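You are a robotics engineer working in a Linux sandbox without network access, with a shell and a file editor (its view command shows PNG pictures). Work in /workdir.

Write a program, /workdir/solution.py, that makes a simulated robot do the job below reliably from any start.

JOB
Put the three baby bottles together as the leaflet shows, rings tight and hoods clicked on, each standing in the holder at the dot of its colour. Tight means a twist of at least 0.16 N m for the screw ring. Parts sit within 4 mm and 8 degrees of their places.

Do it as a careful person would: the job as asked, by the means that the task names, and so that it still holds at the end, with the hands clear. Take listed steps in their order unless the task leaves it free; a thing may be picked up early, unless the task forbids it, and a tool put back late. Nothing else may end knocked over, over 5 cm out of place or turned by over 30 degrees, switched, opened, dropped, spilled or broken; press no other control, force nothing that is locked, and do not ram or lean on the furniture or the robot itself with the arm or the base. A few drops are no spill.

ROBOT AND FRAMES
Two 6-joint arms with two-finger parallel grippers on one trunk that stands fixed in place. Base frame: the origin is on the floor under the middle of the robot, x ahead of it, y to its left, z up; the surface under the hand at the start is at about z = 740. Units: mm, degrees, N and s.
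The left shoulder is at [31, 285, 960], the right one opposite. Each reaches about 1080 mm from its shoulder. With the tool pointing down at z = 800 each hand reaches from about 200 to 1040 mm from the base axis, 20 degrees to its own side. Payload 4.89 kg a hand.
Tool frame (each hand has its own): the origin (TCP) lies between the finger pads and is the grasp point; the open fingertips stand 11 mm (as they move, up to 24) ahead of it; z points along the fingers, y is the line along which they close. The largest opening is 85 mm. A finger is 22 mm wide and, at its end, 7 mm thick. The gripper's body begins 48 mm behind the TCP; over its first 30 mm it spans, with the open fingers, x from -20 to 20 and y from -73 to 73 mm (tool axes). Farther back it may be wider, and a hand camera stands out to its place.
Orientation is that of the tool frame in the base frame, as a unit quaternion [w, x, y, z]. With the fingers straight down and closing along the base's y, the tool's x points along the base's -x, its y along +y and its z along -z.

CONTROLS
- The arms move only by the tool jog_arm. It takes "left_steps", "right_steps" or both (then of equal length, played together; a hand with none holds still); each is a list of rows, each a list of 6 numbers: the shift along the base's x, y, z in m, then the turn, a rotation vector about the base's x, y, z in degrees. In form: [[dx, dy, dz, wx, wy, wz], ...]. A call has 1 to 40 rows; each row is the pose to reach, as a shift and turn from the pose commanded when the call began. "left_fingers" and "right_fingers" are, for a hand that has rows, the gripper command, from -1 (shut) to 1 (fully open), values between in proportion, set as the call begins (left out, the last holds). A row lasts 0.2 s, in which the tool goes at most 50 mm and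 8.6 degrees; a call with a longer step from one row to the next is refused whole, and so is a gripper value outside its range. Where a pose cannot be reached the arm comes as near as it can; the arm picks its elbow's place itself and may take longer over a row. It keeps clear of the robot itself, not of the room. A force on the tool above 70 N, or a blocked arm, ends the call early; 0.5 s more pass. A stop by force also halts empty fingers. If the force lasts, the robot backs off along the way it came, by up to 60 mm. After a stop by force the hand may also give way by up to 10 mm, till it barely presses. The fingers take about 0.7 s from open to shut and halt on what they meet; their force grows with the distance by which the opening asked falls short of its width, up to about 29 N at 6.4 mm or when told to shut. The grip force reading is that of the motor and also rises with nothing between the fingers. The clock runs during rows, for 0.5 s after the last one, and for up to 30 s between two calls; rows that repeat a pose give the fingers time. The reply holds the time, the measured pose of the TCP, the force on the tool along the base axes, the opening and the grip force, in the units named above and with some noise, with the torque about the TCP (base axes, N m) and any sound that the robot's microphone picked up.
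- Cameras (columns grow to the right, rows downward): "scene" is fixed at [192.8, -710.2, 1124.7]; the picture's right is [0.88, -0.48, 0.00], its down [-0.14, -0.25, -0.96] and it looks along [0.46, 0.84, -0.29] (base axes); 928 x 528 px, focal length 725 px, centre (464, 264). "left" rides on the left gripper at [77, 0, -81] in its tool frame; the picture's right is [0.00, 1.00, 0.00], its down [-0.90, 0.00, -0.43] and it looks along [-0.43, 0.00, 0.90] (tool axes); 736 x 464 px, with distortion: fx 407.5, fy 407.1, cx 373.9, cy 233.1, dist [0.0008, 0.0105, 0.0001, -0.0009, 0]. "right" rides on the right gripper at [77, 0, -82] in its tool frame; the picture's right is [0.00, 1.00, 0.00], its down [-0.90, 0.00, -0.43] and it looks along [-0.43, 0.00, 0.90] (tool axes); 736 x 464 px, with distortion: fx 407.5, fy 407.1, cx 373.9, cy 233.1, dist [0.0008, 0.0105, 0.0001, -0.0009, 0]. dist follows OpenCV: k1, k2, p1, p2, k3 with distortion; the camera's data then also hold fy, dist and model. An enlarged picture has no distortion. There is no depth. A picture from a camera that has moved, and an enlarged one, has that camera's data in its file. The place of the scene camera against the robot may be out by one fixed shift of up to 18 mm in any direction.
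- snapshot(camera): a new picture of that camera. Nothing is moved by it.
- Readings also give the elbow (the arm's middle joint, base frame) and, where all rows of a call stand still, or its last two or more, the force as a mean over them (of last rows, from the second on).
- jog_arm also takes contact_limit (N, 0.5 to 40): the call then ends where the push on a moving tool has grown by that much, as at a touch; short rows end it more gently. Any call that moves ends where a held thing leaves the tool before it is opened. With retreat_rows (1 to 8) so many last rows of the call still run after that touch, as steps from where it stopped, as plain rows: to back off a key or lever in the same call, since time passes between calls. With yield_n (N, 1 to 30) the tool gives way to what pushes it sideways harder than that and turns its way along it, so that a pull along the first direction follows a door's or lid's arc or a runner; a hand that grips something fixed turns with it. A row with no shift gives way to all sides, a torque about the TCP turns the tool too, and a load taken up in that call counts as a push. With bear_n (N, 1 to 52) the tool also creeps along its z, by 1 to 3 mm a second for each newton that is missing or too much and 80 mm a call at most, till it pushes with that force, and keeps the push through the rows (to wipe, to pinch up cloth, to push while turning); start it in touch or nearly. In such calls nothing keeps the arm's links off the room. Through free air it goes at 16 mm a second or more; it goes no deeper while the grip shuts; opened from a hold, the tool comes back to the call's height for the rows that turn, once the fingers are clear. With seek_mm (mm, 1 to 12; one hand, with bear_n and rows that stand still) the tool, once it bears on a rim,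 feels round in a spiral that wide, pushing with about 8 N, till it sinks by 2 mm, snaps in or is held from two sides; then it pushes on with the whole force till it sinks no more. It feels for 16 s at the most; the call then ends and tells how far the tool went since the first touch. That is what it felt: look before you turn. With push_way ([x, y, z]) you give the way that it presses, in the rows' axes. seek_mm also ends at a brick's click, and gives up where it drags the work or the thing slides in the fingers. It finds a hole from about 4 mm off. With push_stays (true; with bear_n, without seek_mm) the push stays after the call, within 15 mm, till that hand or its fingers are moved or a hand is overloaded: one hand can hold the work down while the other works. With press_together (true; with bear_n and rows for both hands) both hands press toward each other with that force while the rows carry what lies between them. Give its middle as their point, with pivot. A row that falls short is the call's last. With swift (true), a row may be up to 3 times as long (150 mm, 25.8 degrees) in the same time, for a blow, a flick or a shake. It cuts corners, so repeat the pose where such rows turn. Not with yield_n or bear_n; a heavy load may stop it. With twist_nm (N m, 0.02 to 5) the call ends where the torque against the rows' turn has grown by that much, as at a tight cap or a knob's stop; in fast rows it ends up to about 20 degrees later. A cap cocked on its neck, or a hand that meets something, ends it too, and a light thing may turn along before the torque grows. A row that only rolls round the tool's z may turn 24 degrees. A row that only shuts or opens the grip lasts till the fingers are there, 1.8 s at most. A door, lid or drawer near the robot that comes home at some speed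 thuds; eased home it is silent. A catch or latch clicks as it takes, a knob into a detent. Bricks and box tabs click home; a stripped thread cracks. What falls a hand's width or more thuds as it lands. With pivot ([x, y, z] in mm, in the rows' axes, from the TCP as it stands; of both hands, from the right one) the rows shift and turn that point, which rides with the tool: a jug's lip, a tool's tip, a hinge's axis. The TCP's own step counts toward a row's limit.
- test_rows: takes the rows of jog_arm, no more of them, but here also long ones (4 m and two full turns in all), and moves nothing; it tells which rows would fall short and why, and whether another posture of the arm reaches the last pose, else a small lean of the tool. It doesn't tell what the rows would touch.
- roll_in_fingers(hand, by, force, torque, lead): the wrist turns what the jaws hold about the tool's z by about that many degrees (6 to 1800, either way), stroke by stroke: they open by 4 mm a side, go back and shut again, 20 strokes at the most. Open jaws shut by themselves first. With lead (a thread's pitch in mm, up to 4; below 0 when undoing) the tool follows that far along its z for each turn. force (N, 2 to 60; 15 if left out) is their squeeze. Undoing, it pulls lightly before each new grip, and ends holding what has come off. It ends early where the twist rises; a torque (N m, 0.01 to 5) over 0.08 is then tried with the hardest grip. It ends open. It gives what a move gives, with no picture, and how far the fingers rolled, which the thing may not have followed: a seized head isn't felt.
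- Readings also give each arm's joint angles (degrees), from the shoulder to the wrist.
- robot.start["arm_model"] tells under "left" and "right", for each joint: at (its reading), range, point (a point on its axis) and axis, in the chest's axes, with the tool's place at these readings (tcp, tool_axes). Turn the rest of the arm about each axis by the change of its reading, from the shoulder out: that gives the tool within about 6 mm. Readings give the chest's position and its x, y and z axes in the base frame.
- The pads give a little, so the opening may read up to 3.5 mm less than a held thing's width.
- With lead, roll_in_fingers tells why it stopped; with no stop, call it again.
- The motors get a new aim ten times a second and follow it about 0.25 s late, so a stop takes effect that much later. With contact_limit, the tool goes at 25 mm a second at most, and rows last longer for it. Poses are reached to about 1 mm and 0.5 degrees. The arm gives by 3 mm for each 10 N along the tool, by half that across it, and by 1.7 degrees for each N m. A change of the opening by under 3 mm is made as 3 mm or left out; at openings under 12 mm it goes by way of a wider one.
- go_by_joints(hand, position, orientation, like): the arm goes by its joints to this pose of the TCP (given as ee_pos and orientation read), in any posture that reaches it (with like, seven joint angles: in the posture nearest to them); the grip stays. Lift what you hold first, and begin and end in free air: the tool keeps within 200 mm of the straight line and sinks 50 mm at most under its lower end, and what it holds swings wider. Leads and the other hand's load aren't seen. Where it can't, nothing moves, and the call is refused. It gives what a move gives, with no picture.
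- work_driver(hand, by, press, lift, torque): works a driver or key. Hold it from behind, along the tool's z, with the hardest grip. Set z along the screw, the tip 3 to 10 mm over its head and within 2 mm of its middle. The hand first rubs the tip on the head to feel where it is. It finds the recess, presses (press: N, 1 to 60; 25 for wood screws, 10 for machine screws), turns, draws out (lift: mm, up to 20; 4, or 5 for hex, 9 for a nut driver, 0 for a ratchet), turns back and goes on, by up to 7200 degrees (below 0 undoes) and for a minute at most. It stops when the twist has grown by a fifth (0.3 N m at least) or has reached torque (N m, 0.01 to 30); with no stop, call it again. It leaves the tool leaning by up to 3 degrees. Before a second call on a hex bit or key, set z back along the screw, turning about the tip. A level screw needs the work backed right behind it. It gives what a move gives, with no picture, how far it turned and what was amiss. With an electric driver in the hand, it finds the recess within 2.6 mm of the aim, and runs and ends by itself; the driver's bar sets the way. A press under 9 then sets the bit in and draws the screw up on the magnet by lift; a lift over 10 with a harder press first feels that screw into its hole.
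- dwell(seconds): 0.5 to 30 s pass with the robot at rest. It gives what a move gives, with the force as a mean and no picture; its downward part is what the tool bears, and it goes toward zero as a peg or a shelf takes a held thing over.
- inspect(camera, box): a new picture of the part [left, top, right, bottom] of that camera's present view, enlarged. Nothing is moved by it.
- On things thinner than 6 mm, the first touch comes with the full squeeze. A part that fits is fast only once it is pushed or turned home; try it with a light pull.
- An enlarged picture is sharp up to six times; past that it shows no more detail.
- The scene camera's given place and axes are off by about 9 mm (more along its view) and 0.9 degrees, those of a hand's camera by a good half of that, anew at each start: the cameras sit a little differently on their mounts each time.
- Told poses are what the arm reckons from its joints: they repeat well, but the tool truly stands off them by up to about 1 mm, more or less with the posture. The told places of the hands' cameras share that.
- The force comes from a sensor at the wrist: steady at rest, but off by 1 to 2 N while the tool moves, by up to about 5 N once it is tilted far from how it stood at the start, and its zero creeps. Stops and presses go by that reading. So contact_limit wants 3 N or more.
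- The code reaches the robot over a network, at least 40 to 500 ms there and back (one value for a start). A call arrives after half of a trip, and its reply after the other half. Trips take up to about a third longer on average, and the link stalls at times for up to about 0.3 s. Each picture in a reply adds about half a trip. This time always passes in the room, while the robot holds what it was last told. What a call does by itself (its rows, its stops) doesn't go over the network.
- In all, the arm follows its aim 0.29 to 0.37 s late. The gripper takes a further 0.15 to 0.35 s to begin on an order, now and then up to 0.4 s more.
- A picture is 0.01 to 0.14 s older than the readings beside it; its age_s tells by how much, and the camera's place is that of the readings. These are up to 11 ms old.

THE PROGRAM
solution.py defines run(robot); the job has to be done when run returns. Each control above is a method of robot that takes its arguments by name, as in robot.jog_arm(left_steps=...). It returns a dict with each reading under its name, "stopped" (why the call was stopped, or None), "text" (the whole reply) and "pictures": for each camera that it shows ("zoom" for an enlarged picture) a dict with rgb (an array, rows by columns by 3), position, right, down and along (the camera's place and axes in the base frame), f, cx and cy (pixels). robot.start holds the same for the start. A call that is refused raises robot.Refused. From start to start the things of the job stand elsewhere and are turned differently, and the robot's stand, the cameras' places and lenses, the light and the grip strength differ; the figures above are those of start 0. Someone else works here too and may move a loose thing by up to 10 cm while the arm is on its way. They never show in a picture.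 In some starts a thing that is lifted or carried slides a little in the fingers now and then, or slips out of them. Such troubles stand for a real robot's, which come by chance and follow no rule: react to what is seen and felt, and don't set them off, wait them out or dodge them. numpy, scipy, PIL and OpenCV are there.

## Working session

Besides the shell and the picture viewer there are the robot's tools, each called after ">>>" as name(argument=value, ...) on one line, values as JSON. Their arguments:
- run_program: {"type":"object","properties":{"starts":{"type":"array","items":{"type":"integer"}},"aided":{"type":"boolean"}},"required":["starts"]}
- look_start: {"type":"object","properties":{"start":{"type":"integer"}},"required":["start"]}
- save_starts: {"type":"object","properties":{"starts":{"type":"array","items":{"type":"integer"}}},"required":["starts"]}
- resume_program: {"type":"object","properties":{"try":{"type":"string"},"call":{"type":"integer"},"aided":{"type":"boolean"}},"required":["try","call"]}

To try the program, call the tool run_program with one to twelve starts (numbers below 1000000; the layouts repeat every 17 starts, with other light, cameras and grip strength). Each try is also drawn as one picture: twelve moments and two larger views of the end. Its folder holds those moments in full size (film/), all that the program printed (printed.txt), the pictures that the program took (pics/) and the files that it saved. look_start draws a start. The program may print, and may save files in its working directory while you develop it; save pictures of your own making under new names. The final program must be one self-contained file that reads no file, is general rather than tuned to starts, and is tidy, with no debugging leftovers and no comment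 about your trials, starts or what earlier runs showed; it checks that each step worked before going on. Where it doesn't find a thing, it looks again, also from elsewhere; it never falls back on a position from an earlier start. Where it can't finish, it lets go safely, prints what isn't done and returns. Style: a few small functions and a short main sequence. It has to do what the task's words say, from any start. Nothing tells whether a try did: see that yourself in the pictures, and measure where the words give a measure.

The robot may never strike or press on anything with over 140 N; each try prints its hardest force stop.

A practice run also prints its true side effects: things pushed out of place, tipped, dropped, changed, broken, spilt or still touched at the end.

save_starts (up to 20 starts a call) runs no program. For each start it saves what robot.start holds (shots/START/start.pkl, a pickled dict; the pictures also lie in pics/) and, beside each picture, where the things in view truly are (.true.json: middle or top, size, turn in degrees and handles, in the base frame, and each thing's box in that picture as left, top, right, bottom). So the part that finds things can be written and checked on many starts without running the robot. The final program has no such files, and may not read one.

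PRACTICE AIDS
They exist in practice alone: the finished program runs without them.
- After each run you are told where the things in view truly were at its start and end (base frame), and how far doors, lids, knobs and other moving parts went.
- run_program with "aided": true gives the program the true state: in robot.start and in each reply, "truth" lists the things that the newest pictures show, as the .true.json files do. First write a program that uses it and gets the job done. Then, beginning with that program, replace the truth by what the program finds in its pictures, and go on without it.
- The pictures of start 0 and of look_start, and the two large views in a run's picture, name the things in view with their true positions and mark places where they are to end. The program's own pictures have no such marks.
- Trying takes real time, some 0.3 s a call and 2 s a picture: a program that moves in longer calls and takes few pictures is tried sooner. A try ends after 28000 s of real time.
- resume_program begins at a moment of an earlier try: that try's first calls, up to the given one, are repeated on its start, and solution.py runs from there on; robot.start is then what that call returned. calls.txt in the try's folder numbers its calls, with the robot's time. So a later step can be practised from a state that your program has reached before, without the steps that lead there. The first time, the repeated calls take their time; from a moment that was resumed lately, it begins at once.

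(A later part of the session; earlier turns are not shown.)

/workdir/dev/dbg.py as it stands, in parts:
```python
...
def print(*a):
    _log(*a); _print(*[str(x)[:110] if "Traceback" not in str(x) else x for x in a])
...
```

>>> run_program(starts=[300,301,302,303,304,305,306,307,308,309,310,311], aided=false)

```text
start 300: the program ran to its end; ended at 1732 s after 854 calls; force stops 0; side effects: none; picture: runs/037_start300/film.png
truly, at the start (base frame, mm): bottle holder middle [714.0, 71.0, 767.0], turned -174.0 degrees; baby bottle middle [772.0, -64.0, 805.0], turned -64.0 degrees; vent insert middle [568.0, 191.0, 760.0], turned -69.0 degrees; bottle teat middle [864.0, -185.0, 763.0], turned 142.0 degrees; baby bottle middle [831.0, 430.0, 805.0], turned -93.0 degrees; vent insert middle [528.0, 394.0, 755.0], turned -65.0 degrees; bottle teat middle [541.0, 60.0, 768.0], turned 175.0 degrees; baby bottle middle [740.0, -205.0, 805.0], turned 64.0 degrees; vent insert middle [670.0, 230.0, 760.0], turned -65.0 degrees; bottle teat middle [565.0, -152.0, 768.0], turned 101.0 degrees; screw ring middle [695.0, 300.0, 759.0], turned -91.0 degrees; bottle hood middle [675.0, -39.0, 772.0], turned -56.0 degrees; screw ring middle [659.0, -217.0, 757.0], turned 74.0 degrees; bottle hood middle [795.0, 340.0, 772.0], turned -90.0 degrees; screw ring middle [716.0, 443.0, 759.0], turned -22.0 degrees; bottle hood middle [840.0, 262.0, 772.0], turned -104.0 degrees
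truly, at the end (base frame, mm): bottle holder middle [714.0, 71.0, 767.0], turned -174.0 degrees; baby bottle middle [802.0, 71.0, 811.0], turned -120.0 degrees; baby bottle middle [716.0, 62.0, 811.0], turned 168.0 degrees; baby bottle middle [631.0, 53.0, 811.0], turned -21.0 degrees; screw ring middle [802.0, 71.0, 865.0], turned -1.0 degrees; bottle hood middle [802.0, 71.0, 888.0], turned -128.0 degrees; screw ring middle [716.0, 62.0, 865.0], turned -169.0 degrees; bottle hood middle [716.0, 62.0, 888.0], turned -173.0 degrees; screw ring middle [631.0, 53.0, 865.0], turned 56.0 degrees; bottle hood middle [631.0, 53.0, 888.0], turned 171.0 degrees; enamel tray middle [565.0, -655.0, 754.0], turned -90.0 degrees
All three bottles are put together.

start 301: the program ran to its end; ended at 1792 s after 902 calls; force stops 0; side effects: none; picture: runs/037_start301/film.png
truly, at the start (base frame, mm): bottle holder middle [675.0, 137.0, 767.0], turned -89.0 degrees; baby bottle middle [830.0, -31.0, 805.0], turned -58.0 degrees; vent insert middle [531.0, 492.0, 755.0], turned -46.0 degrees; bottle teat middle [564.0, -22.0, 768.0], turned -29.0 degrees; baby bottle middle [761.0, 431.0, 805.0], turned -135.0 degrees; vent insert middle [521.0, 243.0, 750.0], turned 78.0 degrees; bottle teat middle [688.0, -108.0, 768.0], turned 49.0 degrees; baby bottle middle [839.0, -293.0, 765.0], turned -178.0 degrees; vent insert middle [549.0, 167.0, 760.0], turned 84.0 degrees; bottle teat middle [562.0, -148.0, 768.0], turned 157.0 degrees; screw ring middle [688.0, 338.0, 759.0], turned -89.0 degrees; bottle hood middle [702.0, -39.0, 772.0], turned 79.0 degrees; screw ring middle [690.0, -216.0, 758.0], turned -52.0 degrees; bottle hood middle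 [818.0, 353.0, 772.0], turned 99.0 degrees; screw ring middle [681.0, 472.0, 759.0], turned 93.0 degrees; bottle hood middle [821.0, 211.0, 772.0], turned 164.0 degrees
truly, at the end (base frame, mm): bottle holder middle [676.0, 134.0, 767.0], turned -89.0 degrees; baby bottle middle [685.0, 220.0, 811.0], turned -45.0 degrees; baby bottle middle [687.0, 133.0, 811.0], turned -149.0 degrees; baby bottle middle [687.0, 47.0, 811.0], turned -173.0 degrees; screw ring middle [685.0, 220.0, 865.0], turned 98.0 degrees; bottle hood middle [685.0, 220.0, 888.0], turned 17.0 degrees; screw ring middle [687.0, 133.0, 865.0], turned -131.0 degrees; bottle hood middle [687.0, 133.0, 888.0], turned 106.0 degrees; screw ring middle [687.0, 47.0, 865.0], turned -102.0 degrees; bottle hood middle [687.0, 47.0, 888.0], turned 166.0 degrees; enamel tray middle [565.0, -655.0, 754.0], turned -90.0 degrees
All three bottles are put together.

start 302: the program ran to its end; ended at 2012 s after 1042 calls; force stops 0; side effects: none; picture: runs/037_start302/film.png
truly, at the start (base frame, mm): bottle holder middle [726.0, 132.0, 767.0], turned -90.0 degrees; baby bottle middle [853.0, 39.0, 805.0], turned -55.0 degrees; vent insert middle [618.0, 239.0, 760.0], turned -75.0 degrees; bottle teat middle [571.0, 13.0, 763.0], turned 89.0 degrees; baby bottle middle [923.0, 571.0, 765.0], turned 161.0 degrees; vent insert middle [614.0, 436.0, 760.0], turned 39.0 degrees; bottle teat middle [623.0, 79.0, 768.0], turned 180.0 degrees; baby bottle middle [880.0, -120.0, 805.0], turned 134.0 degrees; vent insert middle [632.0, 163.0, 760.0], turned 51.0 degrees; bottle teat middle [591.0, -130.0, 768.0], turned 11.0 degrees; screw ring middle [746.0, 331.0, 759.0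], turned -90.0 degrees; bottle hood middle [723.0, -73.0, 772.0], turned -122.0 degrees; screw ring middle [724.0, -166.0, 759.0], turned 19.0 degrees; bottle hood middle [813.0, 341.0, 772.0], turned 0.0 degrees; screw ring middle [768.0, 469.0, 759.0], turned -98.0 degrees; bottle hood middle [871.0, 255.0, 772.0], turned 83.0 degrees
truly, at the end (base frame, mm): bottle holder middle [727.0, 132.0, 767.0], turned -90.0 degrees; baby bottle middle [737.0, 217.0, 811.0], turned -42.0 degrees; baby bottle middle [737.0, 131.0, 811.0], turned 87.0 degrees; baby bottle middle [737.0, 47.0, 811.0], turned 117.0 degrees; screw ring middle [737.0, 217.0, 865.0], turned 95.0 degrees; bottle hood middle [737.0, 217.0, 888.0], turned -92.0 degrees; screw ring middle [737.0, 131.0, 865.0], turned -124.0 degrees; bottle hood middle [737.0, 131.0, 888.0], turned 0.0 degrees; screw ring middle [737.0, 47.0, 865.0], turned 83.0 degrees; bottle hood middle [737.0, 47.0, 888.0], turned 78.0 degrees; enamel tray middle [615.0, -655.0, 754.0], turned -90.0 degrees
The teal bottle, at its teat: the left arm was stopped in row 8 (left hand): the held thing left the tool; the commanded pose is now the measured one; looking again.
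The teal bottle, at its teat: the left arm was stopped in row 9 (left hand): the held thing left the tool; the commanded pose is now the measured one; looking again.
The teal bottle, at its teat: the left arm was stopped in row 7 (left hand): the held thing left the tool; the commanded pose is now the measured one; looking again.
The yellow bottle, at its teat: the teat would not go onto its seat; looking again.
The pink bottle, at its hood: the fingers missed the pink hood; looking again.
All three bottles are put together.

start 303: the program ran to its end; ended at 1864 s after 953 calls; force stops 0; side effects: none; picture: runs/037_start303/film.png
truly, at the start (base frame, mm): bottle holder middle [676.0, 40.0, 767.0], turned -90.0 degrees; baby bottle middle [790.0, -121.0, 805.0], turned -136.0 degrees; vent insert middle [558.0, 37.0, 760.0], turned 138.0 degrees; bottle teat middle [712.0, -263.0, 768.0], turned 92.0 degrees; baby bottle middle [805.0, 359.0, 805.0], turned 5.0 degrees; vent insert middle [576.0, 414.0, 755.0], turned 0.0 degrees; bottle teat middle [523.0, -289.0, 763.0], turned -82.0 degrees; baby bottle middle [821.0, -293.0, 805.0], turned 37.0 degrees; vent insert middle [579.0, 182.0, 760.0], turned 43.0 degrees; bottle teat middle [548.0, -96.0, 768.0], turned 49.0 degrees; screw ring middle [673.0, 242.0, 759.0], turned -17.0 degrees; bottle hood middle [681.0, -181.0, 772.0], turned -64.0 degrees; screw ring middle [656.0, -267.0, 759.0], turned 176.0 degrees; bottle hood middle [795.0, 240.0, 772.0], turned -90.0 degrees; screw ring middle [721.0, 345.0, 759.0], turned 56.0 degrees; bottle hood middle [839.0, 57.0, 772.0], turned 103.0 degrees
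truly, at the end (base frame, mm): bottle holder middle [677.0, 43.0, 767.0], turned -90.0 degrees; baby bottle middle [686.0, 129.0, 811.0], turned -150.0 degrees; baby bottle middle [684.0, 42.0, 811.0], turned 4.0 degrees; baby bottle middle [686.0, -44.0, 811.0], turned 37.0 degrees; screw ring middle [685.0, 42.0, 865.0], turned -2.0 degrees; bottle hood middle [685.0, 42.0, 888.0], turned -89.0 degrees; screw ring middle [686.0, -44.0, 865.0], turned -120.0 degrees; bottle hood middle [686.0, -44.0, 888.0], turned 117.0 degrees; cross handle middle [565.0, 645.0, 748.0], turned -70.0 degrees; valve shroud middle [650.0, 635.0, 757.0], turned -90.0 degrees
The teal bottle, at its teat: the right arm was stopped in row 6 (right hand): the held thing left the tool; the commanded pose is now the measured one; looking again.
The pink bottle, at its teat: the teat is not where it was; looking again.
All three bottles are put together.

start 304: the program ran to its end; ended at 1680 s after 808 calls; force stops 0; side effects: none; picture: runs/037_start304/film.png
truly, at the start (base frame, mm): bottle holder middle [621.0, 86.0, 767.0], turned -88.0 degrees; baby bottle middle [773.0, -84.0, 805.0], turned -50.0 degrees; vent insert middle [480.0, 419.0, 760.0], turned -31.0 degrees; bottle teat middle [786.0, -270.0, 764.0], turned 157.0 degrees; baby bottle middle [774.0, 437.0, 805.0], turned -164.0 degrees; vent insert middle [564.0, 320.0, 760.0], turned -89.0 degrees; bottle teat middle [476.0, -107.0, 763.0], turned 75.0 degrees; baby bottle middle [738.0, -179.0, 805.0], turned -141.0 degrees; vent insert middle [512.0, -5.0, 760.0], turned -179.0 degrees; bottle teat middle [584.0, -125.0, 768.0], turned -48.0 degrees; screw ring middle [633.0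, 286.0, 759.0], turned -88.0 degrees; bottle hood middle [658.0, -90.0, 772.0], turned -162.0 degrees; screw ring middle [659.0, -223.0, 759.0], turned -173.0 degrees; bottle hood middle [715.0, 318.0, 772.0], turned 162.0 degrees; screw ring middle [693.0, 429.0, 759.0], turned 127.0 degrees; bottle hood middle [737.0, 215.0, 772.0], turned -165.0 degrees
truly, at the end (base frame, mm): bottle holder middle [622.0, 86.0, 767.0], turned -88.0 degrees; baby bottle middle [629.0, 172.0, 811.0], turned -62.0 degrees; baby bottle middle [630.0, 85.0, 811.0], turned -179.0 degrees; baby bottle middle [634.0, -1.0, 811.0], turned -155.0 degrees; screw ring middle [629.0, 172.0, 865.0], turned 100.0 degrees; bottle hood middle [629.0, 172.0, 888.0], turned 137.0 degrees; screw ring middle [630.0, 85.0, 865.0], turned 9.0 degrees; bottle hood middle [630.0, 85.0, 888.0], turned 167.0 degrees; screw ring middle [634.0, -1.0, 865.0], turned -61.0 degrees; bottle hood middle [634.0, -1.0, 888.0], turned -149.0 degrees; cross handle middle [515.0, 695.0, 748.0], turned -70.0 degrees; enamel tray middle [515.0, -705.0, 754.0], turned -90.0 degrees; valve shroud middle [600.0, 685.0, 757.0], turned -90.0 degrees
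All three bottles are put together.

start 305: the program ran to its end; ended at 1890 s after 979 calls; force stops 0; side effects: none; picture: runs/037_start305/film.png
truly, at the start (base frame, mm): bottle holder middle [626.0, 90.0, 767.0], turned -90.0 degrees; baby bottle middle [773.0, -86.0, 805.0], turned 60.0 degrees; vent insert middle [491.0, 357.0, 760.0], turned -101.0 degrees; bottle teat middle [523.0, 93.0, 768.0], turned -12.0 degrees; baby bottle middle [893.0, 442.0, 766.0], turned -99.0 degrees; vent insert middle [474.0, 278.0, 750.0], turned 107.0 degrees; bottle teat middle [526.0, -19.0, 768.0], turned 45.0 degrees; baby bottle middle [795.0, -201.0, 805.0], turned -70.0 degrees; vent insert middle [543.0, 153.0, 760.0], turned 14.0 degrees; bottle teat middle [520.0, -247.0, 768.0], turned 136.0 degrees; screw ring middle [645.0, 290.0, 759.0], turned -90.0 degrees; bottle hood middle [660.0, -86.0, 772.0], turned -65.0 degrees; screw ring middle [612.0, -222.0, 759.0], turned -22.0 degrees; bottle hood middle [786.0, 318.0, 772.0], turned 51.0 degrees; screw ring middle [671.0, 419.0, 759.0], turned 103.0 degrees; bottle hood middle [722.0, 215.0, 772.0], turned 100.0 degrees
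truly, at the end (base frame, mm): bottle holder middle [627.0, 91.0, 767.0], turned -90.0 degrees; baby bottle middle [636.0, 177.0, 811.0], turned 44.0 degrees; baby bottle middle [636.0, 91.0, 811.0], turned -157.0 degrees; baby bottle middle [637.0, 5.0, 811.0], turned -70.0 degrees; screw ring middle [636.0, 177.0, 865.0], turned 98.0 degrees; bottle hood middle [636.0, 177.0, 888.0], turned -135.0 degrees; screw ring middle [636.0, 91.0, 865.0], turned 166.0 degrees; bottle hood middle [636.0, 91.0, 888.0], turned 46.0 degrees; screw ring middle [637.0, 5.0, 865.0], turned -91.0 degrees; bottle hood middle [637.0, 5.0, 888.0], turned 108.0 degrees; enamel tray middle [515.0, -705.0, 754.0], turned -90.0 degrees
The yellow bottle, at its bottle: the left arm was stopped in row 6 (left hand): the held thing left the tool; the commanded pose is now the measured one; looking again.
The yellow bottle, at its vent: the left arm was stopped in row 7 (left hand): the held thing left the tool; the commanded pose is now the measured one; looking again.
The teal bottle, at its ring: the fingers missed the teal ring; looking again.
All three bottles are put together.

start 306: the program ran to its end; ended at 1706 s after 856 calls; force stops 0; side effects: none; picture: runs/037_start306/film.png
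truly, at the start (base frame, mm): bottle holder middle [626.0, 90.0, 767.0], turned -90.0 degrees; baby bottle middle [770.0, -86.0, 805.0], turned -132.0 degrees; vent insert middle [756.0, 453.0, 750.0], turned -101.0 degrees; bottle teat middle [479.0, -212.0, 764.0], turned 156.0 degrees; baby bottle middle [902.0, 424.0, 766.0], turned -90.0 degrees; vent insert middle [477.0, 364.0, 755.0], turned -49.0 degrees; bottle teat middle [524.0, -3.0, 768.0], turned -111.0 degrees; baby bottle middle [783.0, -192.0, 805.0], turned -153.0 degrees; vent insert middle [523.0, 183.0, 760.0], turned 25.0 degrees; bottle teat middle [710.0, -273.0, 764.0], turned -101.0 degrees; screw ring middle [672.0, 305.0, 759.0], turned -52.0 degrees; bottle hood middle [663.0, -91.0, 772.0], turned 25.0 degrees; screw ring middle [595.0, -195.0, 759.0], turned 28.0 degrees; bottle hood middle [745.0, 290.0, 772.0], turned -90.0 degrees; screw ring middle [652.0, 394.0, 759.0], turned -104.0 degrees; bottle hood middle [755.0, 170.0, 772.0], turned 81.0 degrees
truly, at the end (base frame, mm): bottle holder middle [626.0, 92.0, 767.0], turned -90.0 degrees; baby bottle middle [635.0, 177.0, 811.0], turned -147.0 degrees; baby bottle middle [634.0, 92.0, 811.0], turned -104.0 degrees; baby bottle middle [634.0, 7.0, 811.0], turned -154.0 degrees; screw ring middle [635.0, 177.0, 865.0], turned 136.0 degrees; bottle hood middle [635.0, 177.0, 888.0], turned -35.0 degrees; screw ring middle [634.0, 92.0, 865.0], turned -160.0 degrees; bottle hood middle [634.0, 92.0, 888.0], turned -90.0 degrees; screw ring middle [634.0, 7.0, 865.0], turned 66.0 degrees; bottle hood middle [634.0, 7.0, 888.0], turned 127.0 degrees; enamel tray middle [515.0, -705.0, 754.0], turned -90.0 degrees
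All three bottles are put together.

start 307: the program ran to its end; ended at 1757 s after 907 calls; force stops 0; side effects: none; picture: runs/037_start307/film.png
truly, at the start (base frame, mm): bottle holder middle [619.0, 34.0, 767.0], turned -89.0 degrees; baby bottle middle [782.0, -92.0, 805.0], turned -80.0 degrees; vent insert middle [530.0, 132.0, 760.0], turned 101.0 degrees; bottle teat middle [486.0, -110.0, 768.0], turned -88.0 degrees; baby bottle middle [763.0, 346.0, 805.0], turned -69.0 degrees; vent insert middle [549.0, 368.0, 760.0], turned -73.0 degrees; bottle teat middle [504.0, 19.0, 768.0], turned 55.0 degrees; baby bottle middle [895.0, -226.0, 765.0], turned 93.0 degrees; vent insert middle [529.0, -55.0, 760.0], turned 82.0 degrees; bottle teat middle [477.0, -251.0, 764.0], turned 71.0 degrees; screw ring middle [626.0, 256.0, 759.0], turned 84.0 degrees; bottle hood middle [622.0, -153.0, 772.0], turned -69.0 degrees; screw ring middle [673.0, -319.0, 758.0], turned -86.0 degrees; bottle hood middle [766.0, 220.0, 772.0], turned 26.0 degrees; screw ring middle [634.0, 364.0, 759.0], turned 41.0 degrees; bottle hood middle [769.0, 93.0, 772.0], turned -8.0 degrees
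truly, at the end (base frame, mm): bottle holder middle [620.0, 35.0, 767.0], turned -89.0 degrees; baby bottle middle [628.0, 120.0, 811.0], turned -95.0 degrees; baby bottle middle [628.0, 34.0, 811.0], turned -70.0 degrees; baby bottle middle [630.0, -51.0, 811.0], turned 75.0 degrees; screw ring middle [628.0, 120.0, 865.0], turned -88.0 degrees; bottle hood middle [628.0, 120.0, 888.0], turned -105.0 degrees; screw ring middle [628.0, 34.0, 865.0], turned 173.0 degrees; bottle hood middle [628.0, 34.0, 888.0], turned 25.0 degrees; screw ring middle [630.0, -51.0, 865.0], turned -156.0 degrees; bottle hood middle [630.0, -51.0, 888.0], turned 7.0 degrees; valve shroud middle [600.0, 635.0, 757.0], turned -90.0 degrees; enamel tray middle [515.0, -755.0, 754.0], turned -90.0 degrees
The pink bottle, at its hood: the fingers missed the pink hood; looking again.
All three bottles are put together.

start 308: the program ran to its end; ended at 1671 s after 821 calls; force stops 0; side effects: none; picture: runs/037_start308/film.png
truly, at the start (base frame, mm): bottle holder middle [626.0, 140.0, 767.0], turned -90.0 degrees; baby bottle middle [781.0, -28.0, 805.0], turned -132.0 degrees; vent insert middle [479.0, 434.0, 755.0], turned 115.0 degrees; bottle teat middle [484.0, -208.0, 764.0], turned -55.0 degrees; baby bottle middle [728.0, 487.0, 805.0], turned 98.0 degrees; vent insert middle [527.0, 119.0, 760.0], turned 38.0 degrees; bottle teat middle [537.0, -47.0, 768.0], turned -25.0 degrees; baby bottle middle [779.0, -117.0, 805.0], turned 151.0 degrees; vent insert middle [518.0, 277.0, 760.0], turned -128.0 degrees; bottle teat middle [554.0, -225.0, 763.0], turned 18.0 degrees; screw ring middle [683.0, 326.0, 759.0], turned 144.0 degrees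; bottle hood middle [694.0, -81.0, 772.0], turned 105.0 degrees; screw ring middle [620.0, -166.0, 759.0], turned 163.0 degrees; bottle hood middle [772.0, 317.0, 772.0], turned -172.0 degrees; screw ring middle [617.0, 427.0, 759.0], turned -113.0 degrees; bottle hood middle [736.0, 224.0, 772.0], turned -4.0 degrees
truly, at the end (base frame, mm): bottle holder middle [627.0, 140.0, 767.0], turned -90.0 degrees; baby bottle middle [635.0, 227.0, 811.0], turned -88.0 degrees; baby bottle middle [637.0, 140.0, 811.0], turned 81.0 degrees; baby bottle middle [637.0, 54.0, 811.0], turned 135.0 degrees; screw ring middle [635.0, 227.0, 865.0], turned -29.0 degrees; bottle hood middle [635.0, 227.0, 888.0], turned 135.0 degrees; screw ring middle [637.0, 140.0, 865.0], turned -25.0 degrees; bottle hood middle [637.0, 140.0, 888.0], turned -166.0 degrees; screw ring middle [637.0, 54.0, 865.0], turned 58.0 degrees; bottle hood middle [637.0, 54.0, 888.0], turned 44.0 degrees; enamel tray middle [515.0, -655.0, 754.0], turned -90.0 degrees
All three bottles are put together.

start 309: the program ran to its end; ended at 1718 s after 819 calls; force stops 0; side effects: none; picture: runs/037_start309/film.png
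truly, at the start (base frame, mm): bottle holder middle [728.0, 109.0, 767.0], turned 13.0 degrees; baby bottle middle [835.0, -62.0, 805.0], turned 4.0 degrees; vent insert middle [585.0, 312.0, 760.0], turned 119.0 degrees; bottle teat middle [641.0, -9.0, 768.0], turned 60.0 degrees; baby bottle middle [953.0, 471.0, 766.0], turned 99.0 degrees; vent insert middle [549.0, 169.0, 760.0], turned 132.0 degrees; bottle teat middle [649.0, -80.0, 768.0], turned 172.0 degrees; baby bottle middle [836.0, -171.0, 805.0], turned -62.0 degrees; vent insert middle [778.0, 441.0, 760.0], turned 45.0 degrees; bottle teat middle [564.0, -21.0, 768.0], turned 164.0 degrees; screw ring middle [676.0, 295.0, 759.0], turned -3.0 degrees; bottle hood middle [729.0, -84.0, 772.0], turned -114.0 degrees; screw ring middle [679.0, -202.0, 759.0], turned -166.0 degrees; bottle hood middle [828.0, 325.0, 772.0], turned 39.0 degrees; screw ring middle [672.0, 451.0, 759.0], turned -159.0 degrees; bottle hood middle [775.0, 230.0, 772.0], turned 92.0 degrees
truly, at the end (base frame, mm): bottle holder middle [726.0, 108.0, 767.0], turned 13.0 degrees; baby bottle middle [640.0, 99.0, 811.0], turned 90.0 degrees; baby bottle middle [723.0, 117.0, 811.0], turned 69.0 degrees; baby bottle middle [807.0, 136.0, 811.0], turned 54.0 degrees; screw ring middle [640.0, 99.0, 865.0], turned -76.0 degrees; bottle hood middle [640.0, 99.0, 888.0], turned -29.0 degrees; screw ring middle [723.0, 117.0, 865.0], turned 110.0 degrees; bottle hood middle [723.0, 117.0, 888.0], turned 146.0 degrees; screw ring middle [807.0, 136.0, 865.0], turned 115.0 degrees; bottle hood middle [807.0, 136.0, 888.0], turned -152.0 degrees; enamel tray middle [565.0, -655.0, 754.0], turned -90.0 degrees
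All three bottles are put together.

start 310: the program ran to its end; ended at 1887 s after 826 calls; force stops 0; side effects: none; picture: runs/037_start310/film.png
truly, at the start (base frame, mm): bottle holder middle [718.0, 74.0, 767.0], turned 2.0 degrees; baby bottle middle [823.0, -44.0, 805.0], turned -135.0 degrees; vent insert middle [702.0, 504.0, 750.0], turned -150.0 degrees; bottle teat middle [584.0, -130.0, 768.0], turned 125.0 degrees; baby bottle middle [814.0, 457.0, 805.0], turned 108.0 degrees; vent insert middle [590.0, 502.0, 755.0], turned 69.0 degrees; bottle teat middle [550.0, -202.0, 768.0], turned -171.0 degrees; baby bottle middle [818.0, -196.0, 805.0], turned -40.0 degrees; vent insert middle [592.0, 208.0, 760.0], turned -3.0 degrees; bottle teat middle [726.0, -136.0, 768.0], turned -77.0 degrees; screw ring middle [736.0, 325.0, 759.0], turned 151.0 degrees; bottle hood middle [695.0, -60.0, 772.0], turned -90.0 degrees; screw ring middle [688.0, -223.0, 756.0], turned 79.0 degrees; bottle hood middle [824.0, 322.0, 772.0], turned 148.0 degrees; screw ring middle [695.0, 430.0, 759.0], turned -90.0 degrees; bottle hood middle [827.0, 205.0, 772.0], turned 178.0 degrees
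truly, at the end (base frame, mm): bottle holder middle [724.0, 75.0, 767.0], turned 2.0 degrees; baby bottle middle [639.0, 81.0, 811.0], turned -60.0 degrees; baby bottle middle [724.0, 85.0, 811.0], turned -176.0 degrees; baby bottle middle [810.0, 89.0, 811.0], turned 78.0 degrees; screw ring middle [639.0, 81.0, 865.0], turned 68.0 degrees; bottle hood middle [639.0, 81.0, 888.0], turned -12.0 degrees; screw ring middle [724.0, 85.0, 865.0], turned -65.0 degrees; bottle hood middle [724.0, 85.0, 888.0], turned -120.0 degrees; screw ring middle [810.0, 89.0, 865.0], turned 173.0 degrees; bottle hood middle [810.0, 89.0, 888.0], turned -90.0 degrees; enamel tray middle [565.0, -655.0, 754.0], turned -90.0 degrees
All three bottles are put together.

start 311: the program ran to its end; ended at 1751 s after 963 calls; force stops 0; side effects: none; picture: runs/037_start311/film.png
truly, at the start (base frame, mm): bottle holder middle [676.0, 140.0, 767.0], turned -90.0 degrees; baby bottle middle [784.0, -38.0, 805.0], turned 14.0 degrees; vent insert middle [561.0, 239.0, 760.0], turned 162.0 degrees; bottle teat middle [597.0, 1.0, 768.0], turned -86.0 degrees; baby bottle middle [944.0, 378.0, 766.0], turned 92.0 degrees; vent insert middle [528.0, 455.0, 755.0], turned 11.0 degrees; bottle teat middle [616.0, -150.0, 768.0], turned -128.0 degrees; baby bottle middle [772.0, -182.0, 805.0], turned 87.0 degrees; vent insert middle [563.0, 326.0, 760.0], turned -177.0 degrees; bottle teat middle [568.0, -221.0, 764.0], turned -7.0 degrees; screw ring middle [687.0, 350.0, 759.0], turned -169.0 degrees; bottle hood middle [695.0, -60.0, 772.0], turned -90.0 degrees; screw ring middle [660.0, -217.0, 757.0], turned 6.0 degrees; bottle hood middle [805.0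, 369.0, 772.0], turned -91.0 degrees; screw ring middle [676.0, 482.0, 759.0], turned -9.0 degrees; bottle hood middle [835.0, 230.0, 772.0], turned -123.0 degrees
truly, at the end (base frame, mm): bottle holder middle [744.0, 188.0, 767.0], turned -93.0 degrees; baby bottle middle [758.0, 274.0, 811.0], turned 41.0 degrees; baby bottle middle [754.0, 187.0, 811.0], turned 101.0 degrees; baby bottle middle [749.0, 101.0, 811.0], turned 69.0 degrees; screw ring middle [758.0, 274.0, 865.0], turned 29.0 degrees; bottle hood middle [758.0, 274.0, 888.0], turned -61.0 degrees; screw ring middle [754.0, 187.0, 865.0], turned -108.0 degrees; bottle hood middle [754.0, 187.0, 888.0], turned -108.0 degrees; screw ring middle [749.0, 101.0, 865.0], turned 160.0 degrees; bottle hood middle [749.0, 101.0, 888.0], turned 42.0 degrees; enamel tray middle [565.0, -655.0, 754.0], turned -90.0 degrees; cross handle middle [565.0, 745.0, 748.0], turned -70.0 degrees
The teal bottle, at its bottle: the holder is not where it was; looking again.
All three bottles are put together.
```

View /workdir/runs/037_start303/film.png

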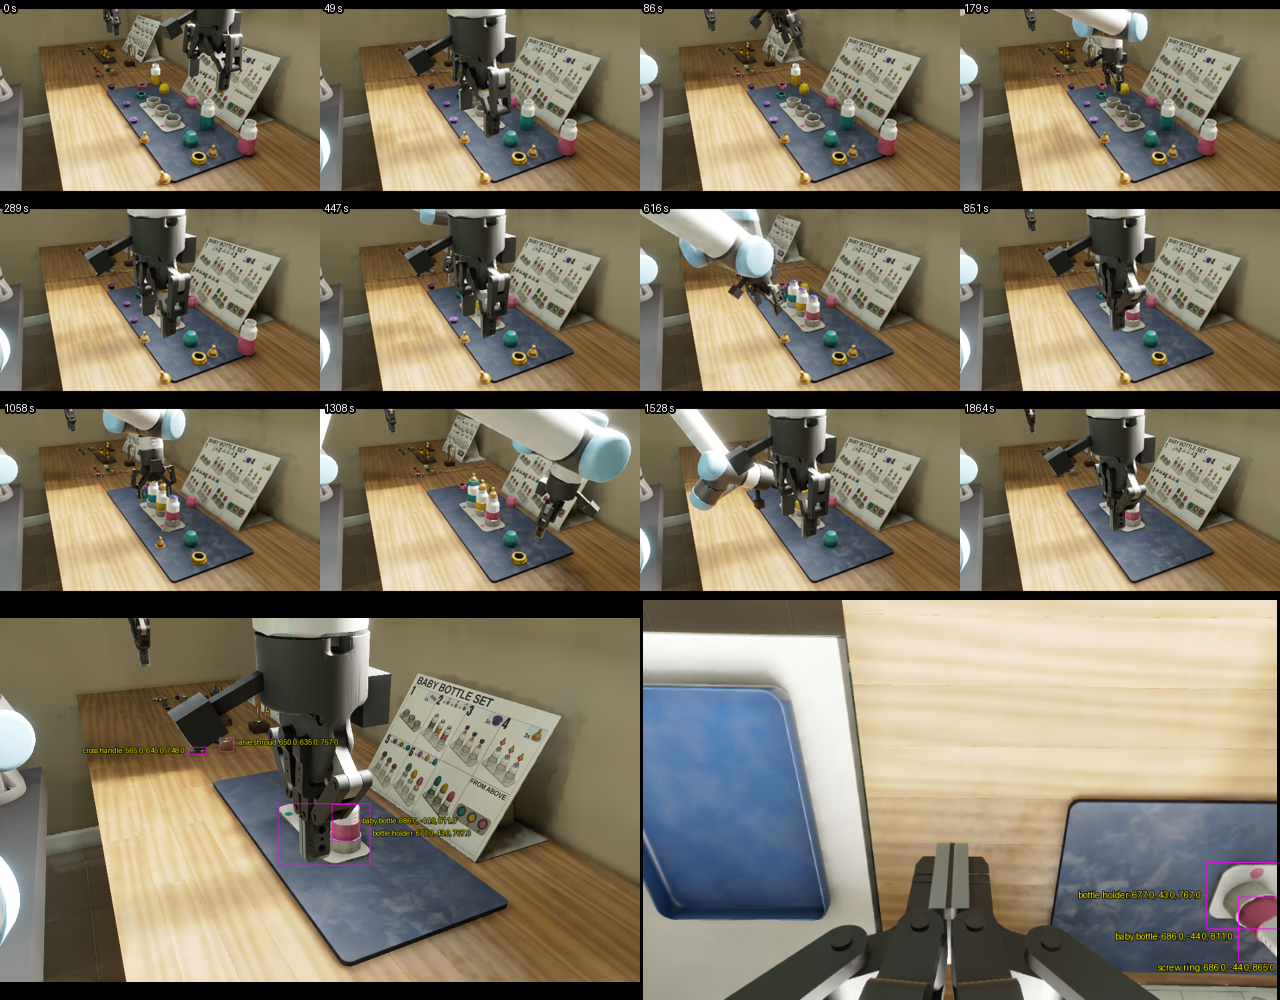

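View /workdir/runs/037_start311/film.png

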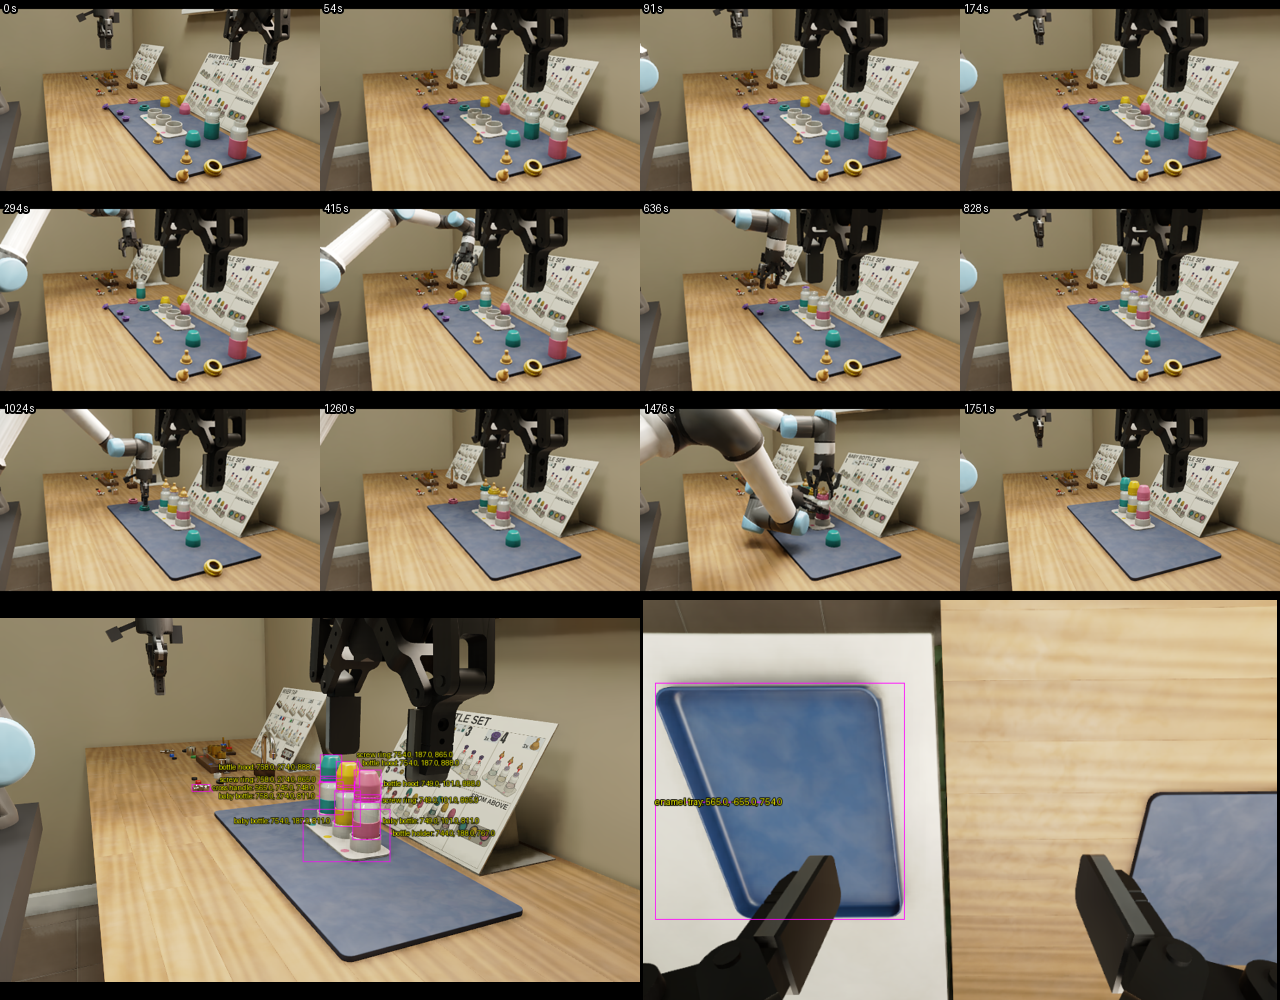

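```bash
cd /workdir; ls runs/037_start303 runs/037_start303/film; ls runs/037_start303/pics | tail -8; ls runs/037_start303/pics | wc -l; head -5 runs/037_start303/calls.txt
```

```text
runs/037_start303:
calls.txt
film
film.png
pics
printed.txt
solution.py

runs/037_start303/film:
00_0s.png
01_49s.png
02_86s.png
03_179s.png
04_289s.png
05_447s.png
06_616s.png
07_851s.png
08_1058s.png
09_1308s.png
10_1528s.png
11_1864s.png
983_zoom.json
983_zoom.png
986_zoom.json
986_zoom.png
996_left.json
996_left.png
999_left.json
999_left.png
340
1 2.7 s jog_arm
2 3.9 s jog_arm
3 7.1 s jog_arm
4 8.3 s jog_arm
5 8.5 s snapshot
```

```bash
cd /workdir && cat dev/mont.py; ls runs/037_start303/pics/*.png | sed 's/.*\///' | sort -n | tail -14; python3 - <<'EOF'
import glob,os,cv2,numpy as np
rows=[]
for s in range(300,312):
    fs=sorted(glob.glob(f'/workdir/runs/037_start{s}/pics/*.png'),key=lambda f:int(os.path.basename(f).split('_')[0]))
    fs=[f for f in fs if 'zoom' not in f][-2:-1]
    im=cv2.imread(fs[0]); im=cv2.resize(im,(460,290)); cv2.putText(im,f'{s} {os.path.basename(fs[0])}',(5,18),0,.55,(0,0,255),2); rows.append(im)
cv2.imwrite('/workdir/tmp/end037.png',np.vstack([np.hstack(rows[i:i+3]) for i in range(0,12,3)]))
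EOF
```

```text
import sys,cv2,numpy as np
out,cols,w=sys.argv[1],int(sys.argv[2]),int(sys.argv[3])
ims=[]
for f in sys.argv[4:]:
    i=cv2.imread(f); i=cv2.resize(i,(w,int(w*0.63)),interpolation=cv2.INTER_AREA)
    cv2.putText(i,f.split('/')[-1][:-4],(5,20),0,.6,(0,0,255),2); ims.append(i)
while len(ims)%cols: ims.append(ims[0]*0)
cv2.imwrite(out,np.vstack([np.hstack(ims[i:i+cols]) for i in range(0,len(ims),cols)]),[cv2.IMWRITE_JPEG_QUALITY,88])
917_right.png
925_zoom.png
940_zoom.png
943_zoom.png
946_zoom.png
956_left.png
959_left.png
966_zoom.png
980_zoom.png
983_zoom.png
986_zoom.png
996_left.png
999_left.png
1006_zoom.png
```

View /workdir/tmp/end037.png

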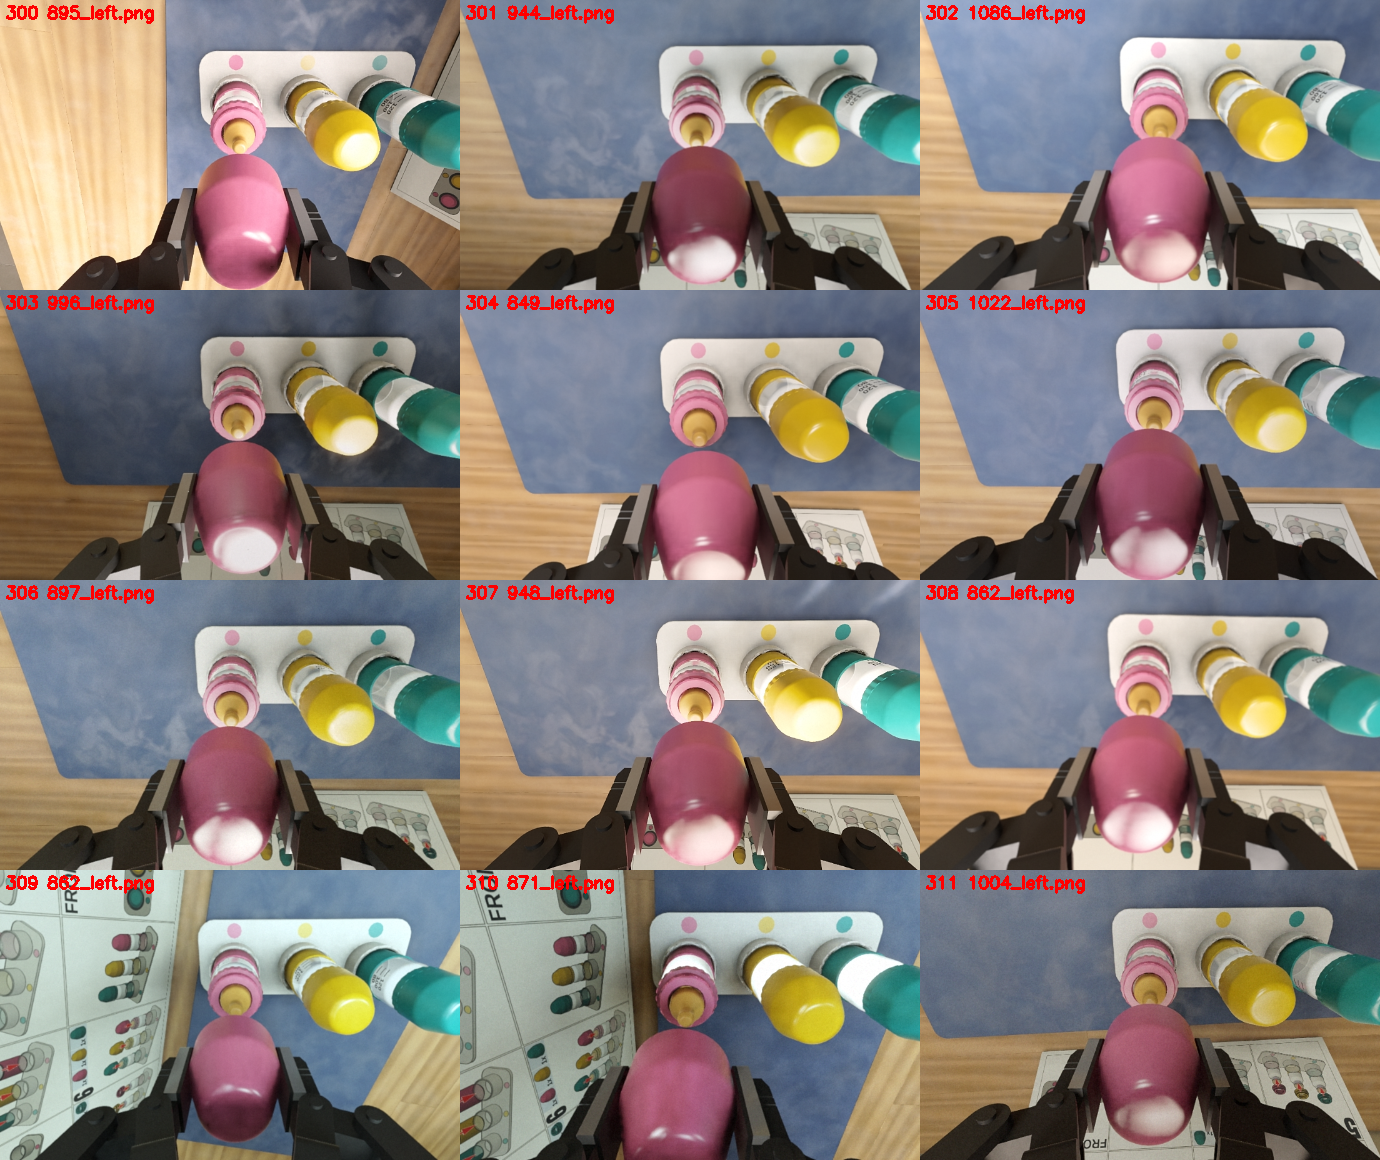

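```bash
cd /workdir && python3 - <<'EOF'
import glob,os,cv2,numpy as np
rows=[]
for s in range(300,312):
    fs=sorted(glob.glob(f'/workdir/runs/037_start{s}/pics/*.png'),key=lambda f:int(os.path.basename(f).split('_')[0]))
    fs=[f for f in fs if 'zoom' not in f and 'scene' not in f]; best=(0,None)
    for f in fs:
        im=cv2.imread(f); h=cv2.cvtColor(im,cv2.COLOR_BGR2HSV)
        pur=((h[...,0]>122)&(h[...,0]<148)&(h[...,1]>70)).astype(np.uint8)
        n,l,st,c=cv2.connectedComponentsWithStats(pur); big=(st[1:,4]>500).sum()
        tan=((h[300:420,350:400,0]>8)&(h[300:420,350:400,0]<28)&(h[300:420,350:400,1]>90)).mean()
        if big>=3 and tan>0.5: best=(1,f)
        if best[0]: break
    f=best[1] or fs[0]
    im=cv2.resize(cv2.imread(f),(400,252)); cv2.putText(im,f'{s} {os.path.basename(f)}',(5,18),0,.55,(0,0,255),2); rows.append(im)
cv2.imwrite('/workdir/tmp/vent037.png',np.vstack([np.hstack(rows[i:i+3]) for i in range(0,12,3)]))
EOF
cat tmp/slips.py | head -40; cat runs/037_start302/printed.txt
```

```text
import re,glob,sys
for f in sorted(glob.glob('/workdir/runs/021_start*/log.txt')+glob.glob('/workdir/runs/024_start*/log.txt')+glob.glob('/workdir/runs/029_start*/log.txt')):
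    n=0
    for l in open(f):
        m=re.search(r'^ *(\d+) +([\d.]+) +take +<(.*?) \[(.*?)\].*<(\w+ h\S+ lean\S+)',l)
        if m: tk=m
        m=re.search(r'^ *(\d+) +([\d.]+) +fingers \w+ 0 -> (\S+) (\S+)',l)
        if m: fg=m; n+=1
        m=re.search(r'^ *(\d+) +([\d.]+) +\* .*left the tool.*\] \[(.*?)\] F',l)
        if m: print(f.split('/')[3],'grasp#',n,tk.group(3),'['+tk.group(4)+']',tk.group(5),'gap',fg.group(3),'F',fg.group(4),'dt %.1f'%(float(m.group(2))-float(fg.group(2))),'at',m.group(3))
The teal bottle, at its teat: the left arm was stopped in row 8 (left hand): the held thing left the tool; the commanded pose is now the measured one; looking again.
The teal bottle, at its teat: the left arm was stopped in row 9 (left hand): the held thing left the tool; the commanded pose is now the measured one; looking again.
The teal bottle, at its teat: the left arm was stopped in row 7 (left hand): the held thing left the tool; the commanded pose is now the measured one; looking again.
The yellow bottle, at its teat: the teat would not go onto its seat; looking again.
The pink bottle, at its hood: the fingers missed the pink hood; looking again.
All three bottles are put together.
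```

View /workdir/tmp/vent037.png

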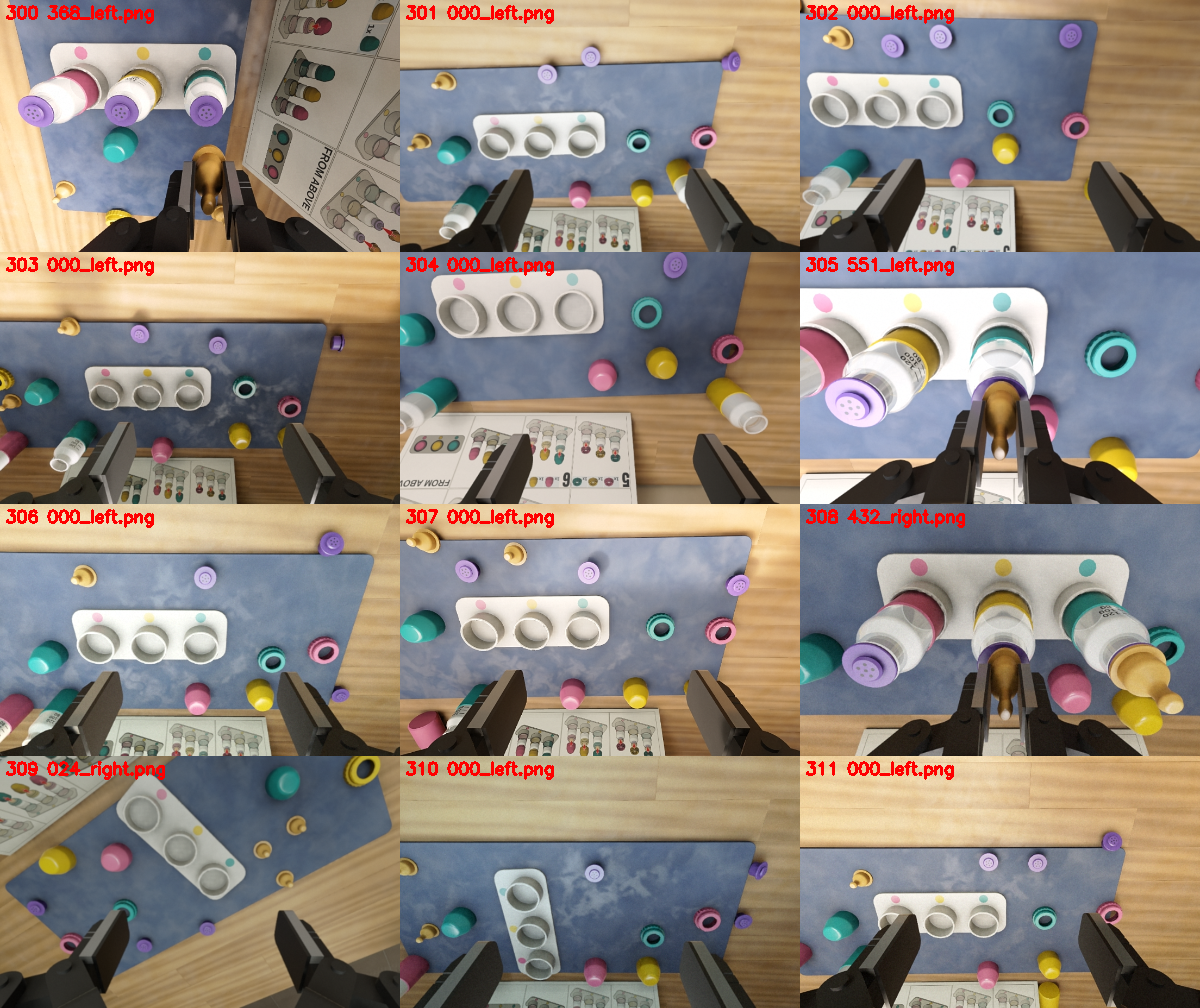

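```bash
cd /workdir && python3 - <<'EOF'
import glob,os,cv2,numpy as np
rows=[]
for s in range(300,312):
    fs=sorted(glob.glob(f'/workdir/runs/037_start{s}/pics/*.png'),key=lambda f:int(os.path.basename(f).split('_')[0]))
    fs=[f for f in fs if 'zoom' not in f and 'scene' not in f]; last=None
    for f in fs:
        h=cv2.cvtColor(cv2.imread(f),cv2.COLOR_BGR2HSV)
        pur=cv2.morphologyEx(((h[...,0]>119)&(h[...,0]<152)&(h[...,1]>45)&(h[...,2]>110)).astype(np.uint8),cv2.MORPH_OPEN,np.ones((5,5)))
        n,l,st,c=cv2.connectedComponentsWithStats(pur)
        ok=[(a,y) for a,(x,y) in zip(st[1:,4],c[1:]) if 900<a<5000 and 130<y<270]
        if len(ok)>=3: last=f
    f=last or fs[0]
    im=cv2.resize(cv2.imread(f),(400,252)); cv2.putText(im,f'{s} {os.path.basename(f)}',(5,18),0,.55,(0,0,255),2); rows.append(im)
cv2.imwrite('/workdir/tmp/vent037.png',np.vstack([np.hstack(rows[i:i+3]) for i in range(0,12,3)]))
EOF
python3 - <<'EOF'
import glob,os
fs=sorted(glob.glob('/workdir/runs/037_start302/pics/*.png'),key=lambda f:int(os.path.basename(f).split('_')[0]))
print(' '.join(os.path.basename(f)[:-4] for f in fs if 380<int(os.path.basename(f).split('_')[0])<760))
EOF
python3 tmp/slips.py | cut -c1-170 | tail -30
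```

```text
381_zoom 395_right 398_right 402_right 405_right 411_left 414_left 417_left 420_left 423_zoom 427_zoom 430_zoom 446_right 449_right 452_right 455_right 461_left 464_left 467_left 470_left 474_zoom 477_zoom 480_zoom 493_right 497_right 500_right 503_right 509_left 512_left 515_left 518_left 521_zoom 524_zoom 529_zoom 540_left 543_left 550_zoom 556_zoom 559_zoom 565_zoom 575_left 586_right 589_right 592_right 595_right 601_left 604_left 607_left 610_left 614_zoom 617_zoom 621_zoom 624_zoom 627_zoom 648_zoom 651_zoom 654_zoom 664_right 667_right 675_zoom 681_zoom 684_zoom 687_zoom 697_left 700_left 705_zoom 711_zoom 718_zoom
021_start117 grasp# 9 teat [ 534.1 -105.4  750. ] right h8 lean0 gap 16.8 F 41.7 dt 4.8 at  534.2 -105.2  909.5
021_start126 grasp# 5 pink bottle [800.3 -10.6 750. ] right h74 lean0 gap 47.2 F 31.2 dt 6.4 at 682.9  52.9 988.6
021_start131 grasp# 5 pink bottle [805.1  -7.5 750. ] right h74 lean0 gap 47.3 F 25.4 dt 9.1 at 686.5  51.6 887.8
024_start171 grasp# 4 pink bottle [ 674.5 -213.6  775.6] right h72 lean-65 gap 50.0 F 33.9 dt 3.4 at  790.7 -214.1  869.8
024_start171 grasp# 11 teat [ 484.8 -251.5  749.1] left h8 lean0 gap 17.7 F 33.4 dt 6.8 at  457.6 -228.2  912.5
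024_start173 grasp# 1 teal bottle [835.1 -61.  750. ] right h74 lean0 gap 47.9 F 40.8 dt 17.1 at 641.3 100.5 872.6
024_start182 grasp# 1 teal bottle [830.8 -29.4 750. ] right h72 lean-20 gap 49.2 F 24.6 dt 7.2 at 799.   63.5 960.8
029_start187 grasp# 5 pink bottle [ 781.7 -190.6  750. ] right h74 lean0 gap 48.8 F 26.0 dt 12.8 at 635.4   4.3 904.6
029_start189 grasp# 3 pink bottle [ 780.6 -116.4  750. ] right h74 lean0 gap 47.3 F 28.9 dt 5.0 at  781.3 -116.2  963.3
029_start189 grasp# 7 vent [517.9 277.7 750. ] left h15 lean0 gap 33.7 F 28.3 dt 3.0 at 517.5 278.2 860.2
029_start190 grasp# 4 yellow bottle [807.7  -4.1 750. ] right h74 lean0 gap 48.4 F 40.5 dt 9.1 at 748.6  86.5 982.3
029_start190 grasp# 15 teat [564.1 -21.  750. ] left h8 lean0 gap 16.8 F 41.0 dt 3.8 at 564.2 -21.4 874. 
029_start193 grasp# 3 pink bottle [ 781.8 -144.8  750. ] right h74 lean0 gap 48.8 F 32.6 dt 8.5 at 662.5 -23.2 984.4
029_start202 grasp# 11 teat [752.4 -37.8 750. ] right h8 lean0 gap 17.6 F 37.1 dt 3.6 at 752.3 -37.6 873.9
```

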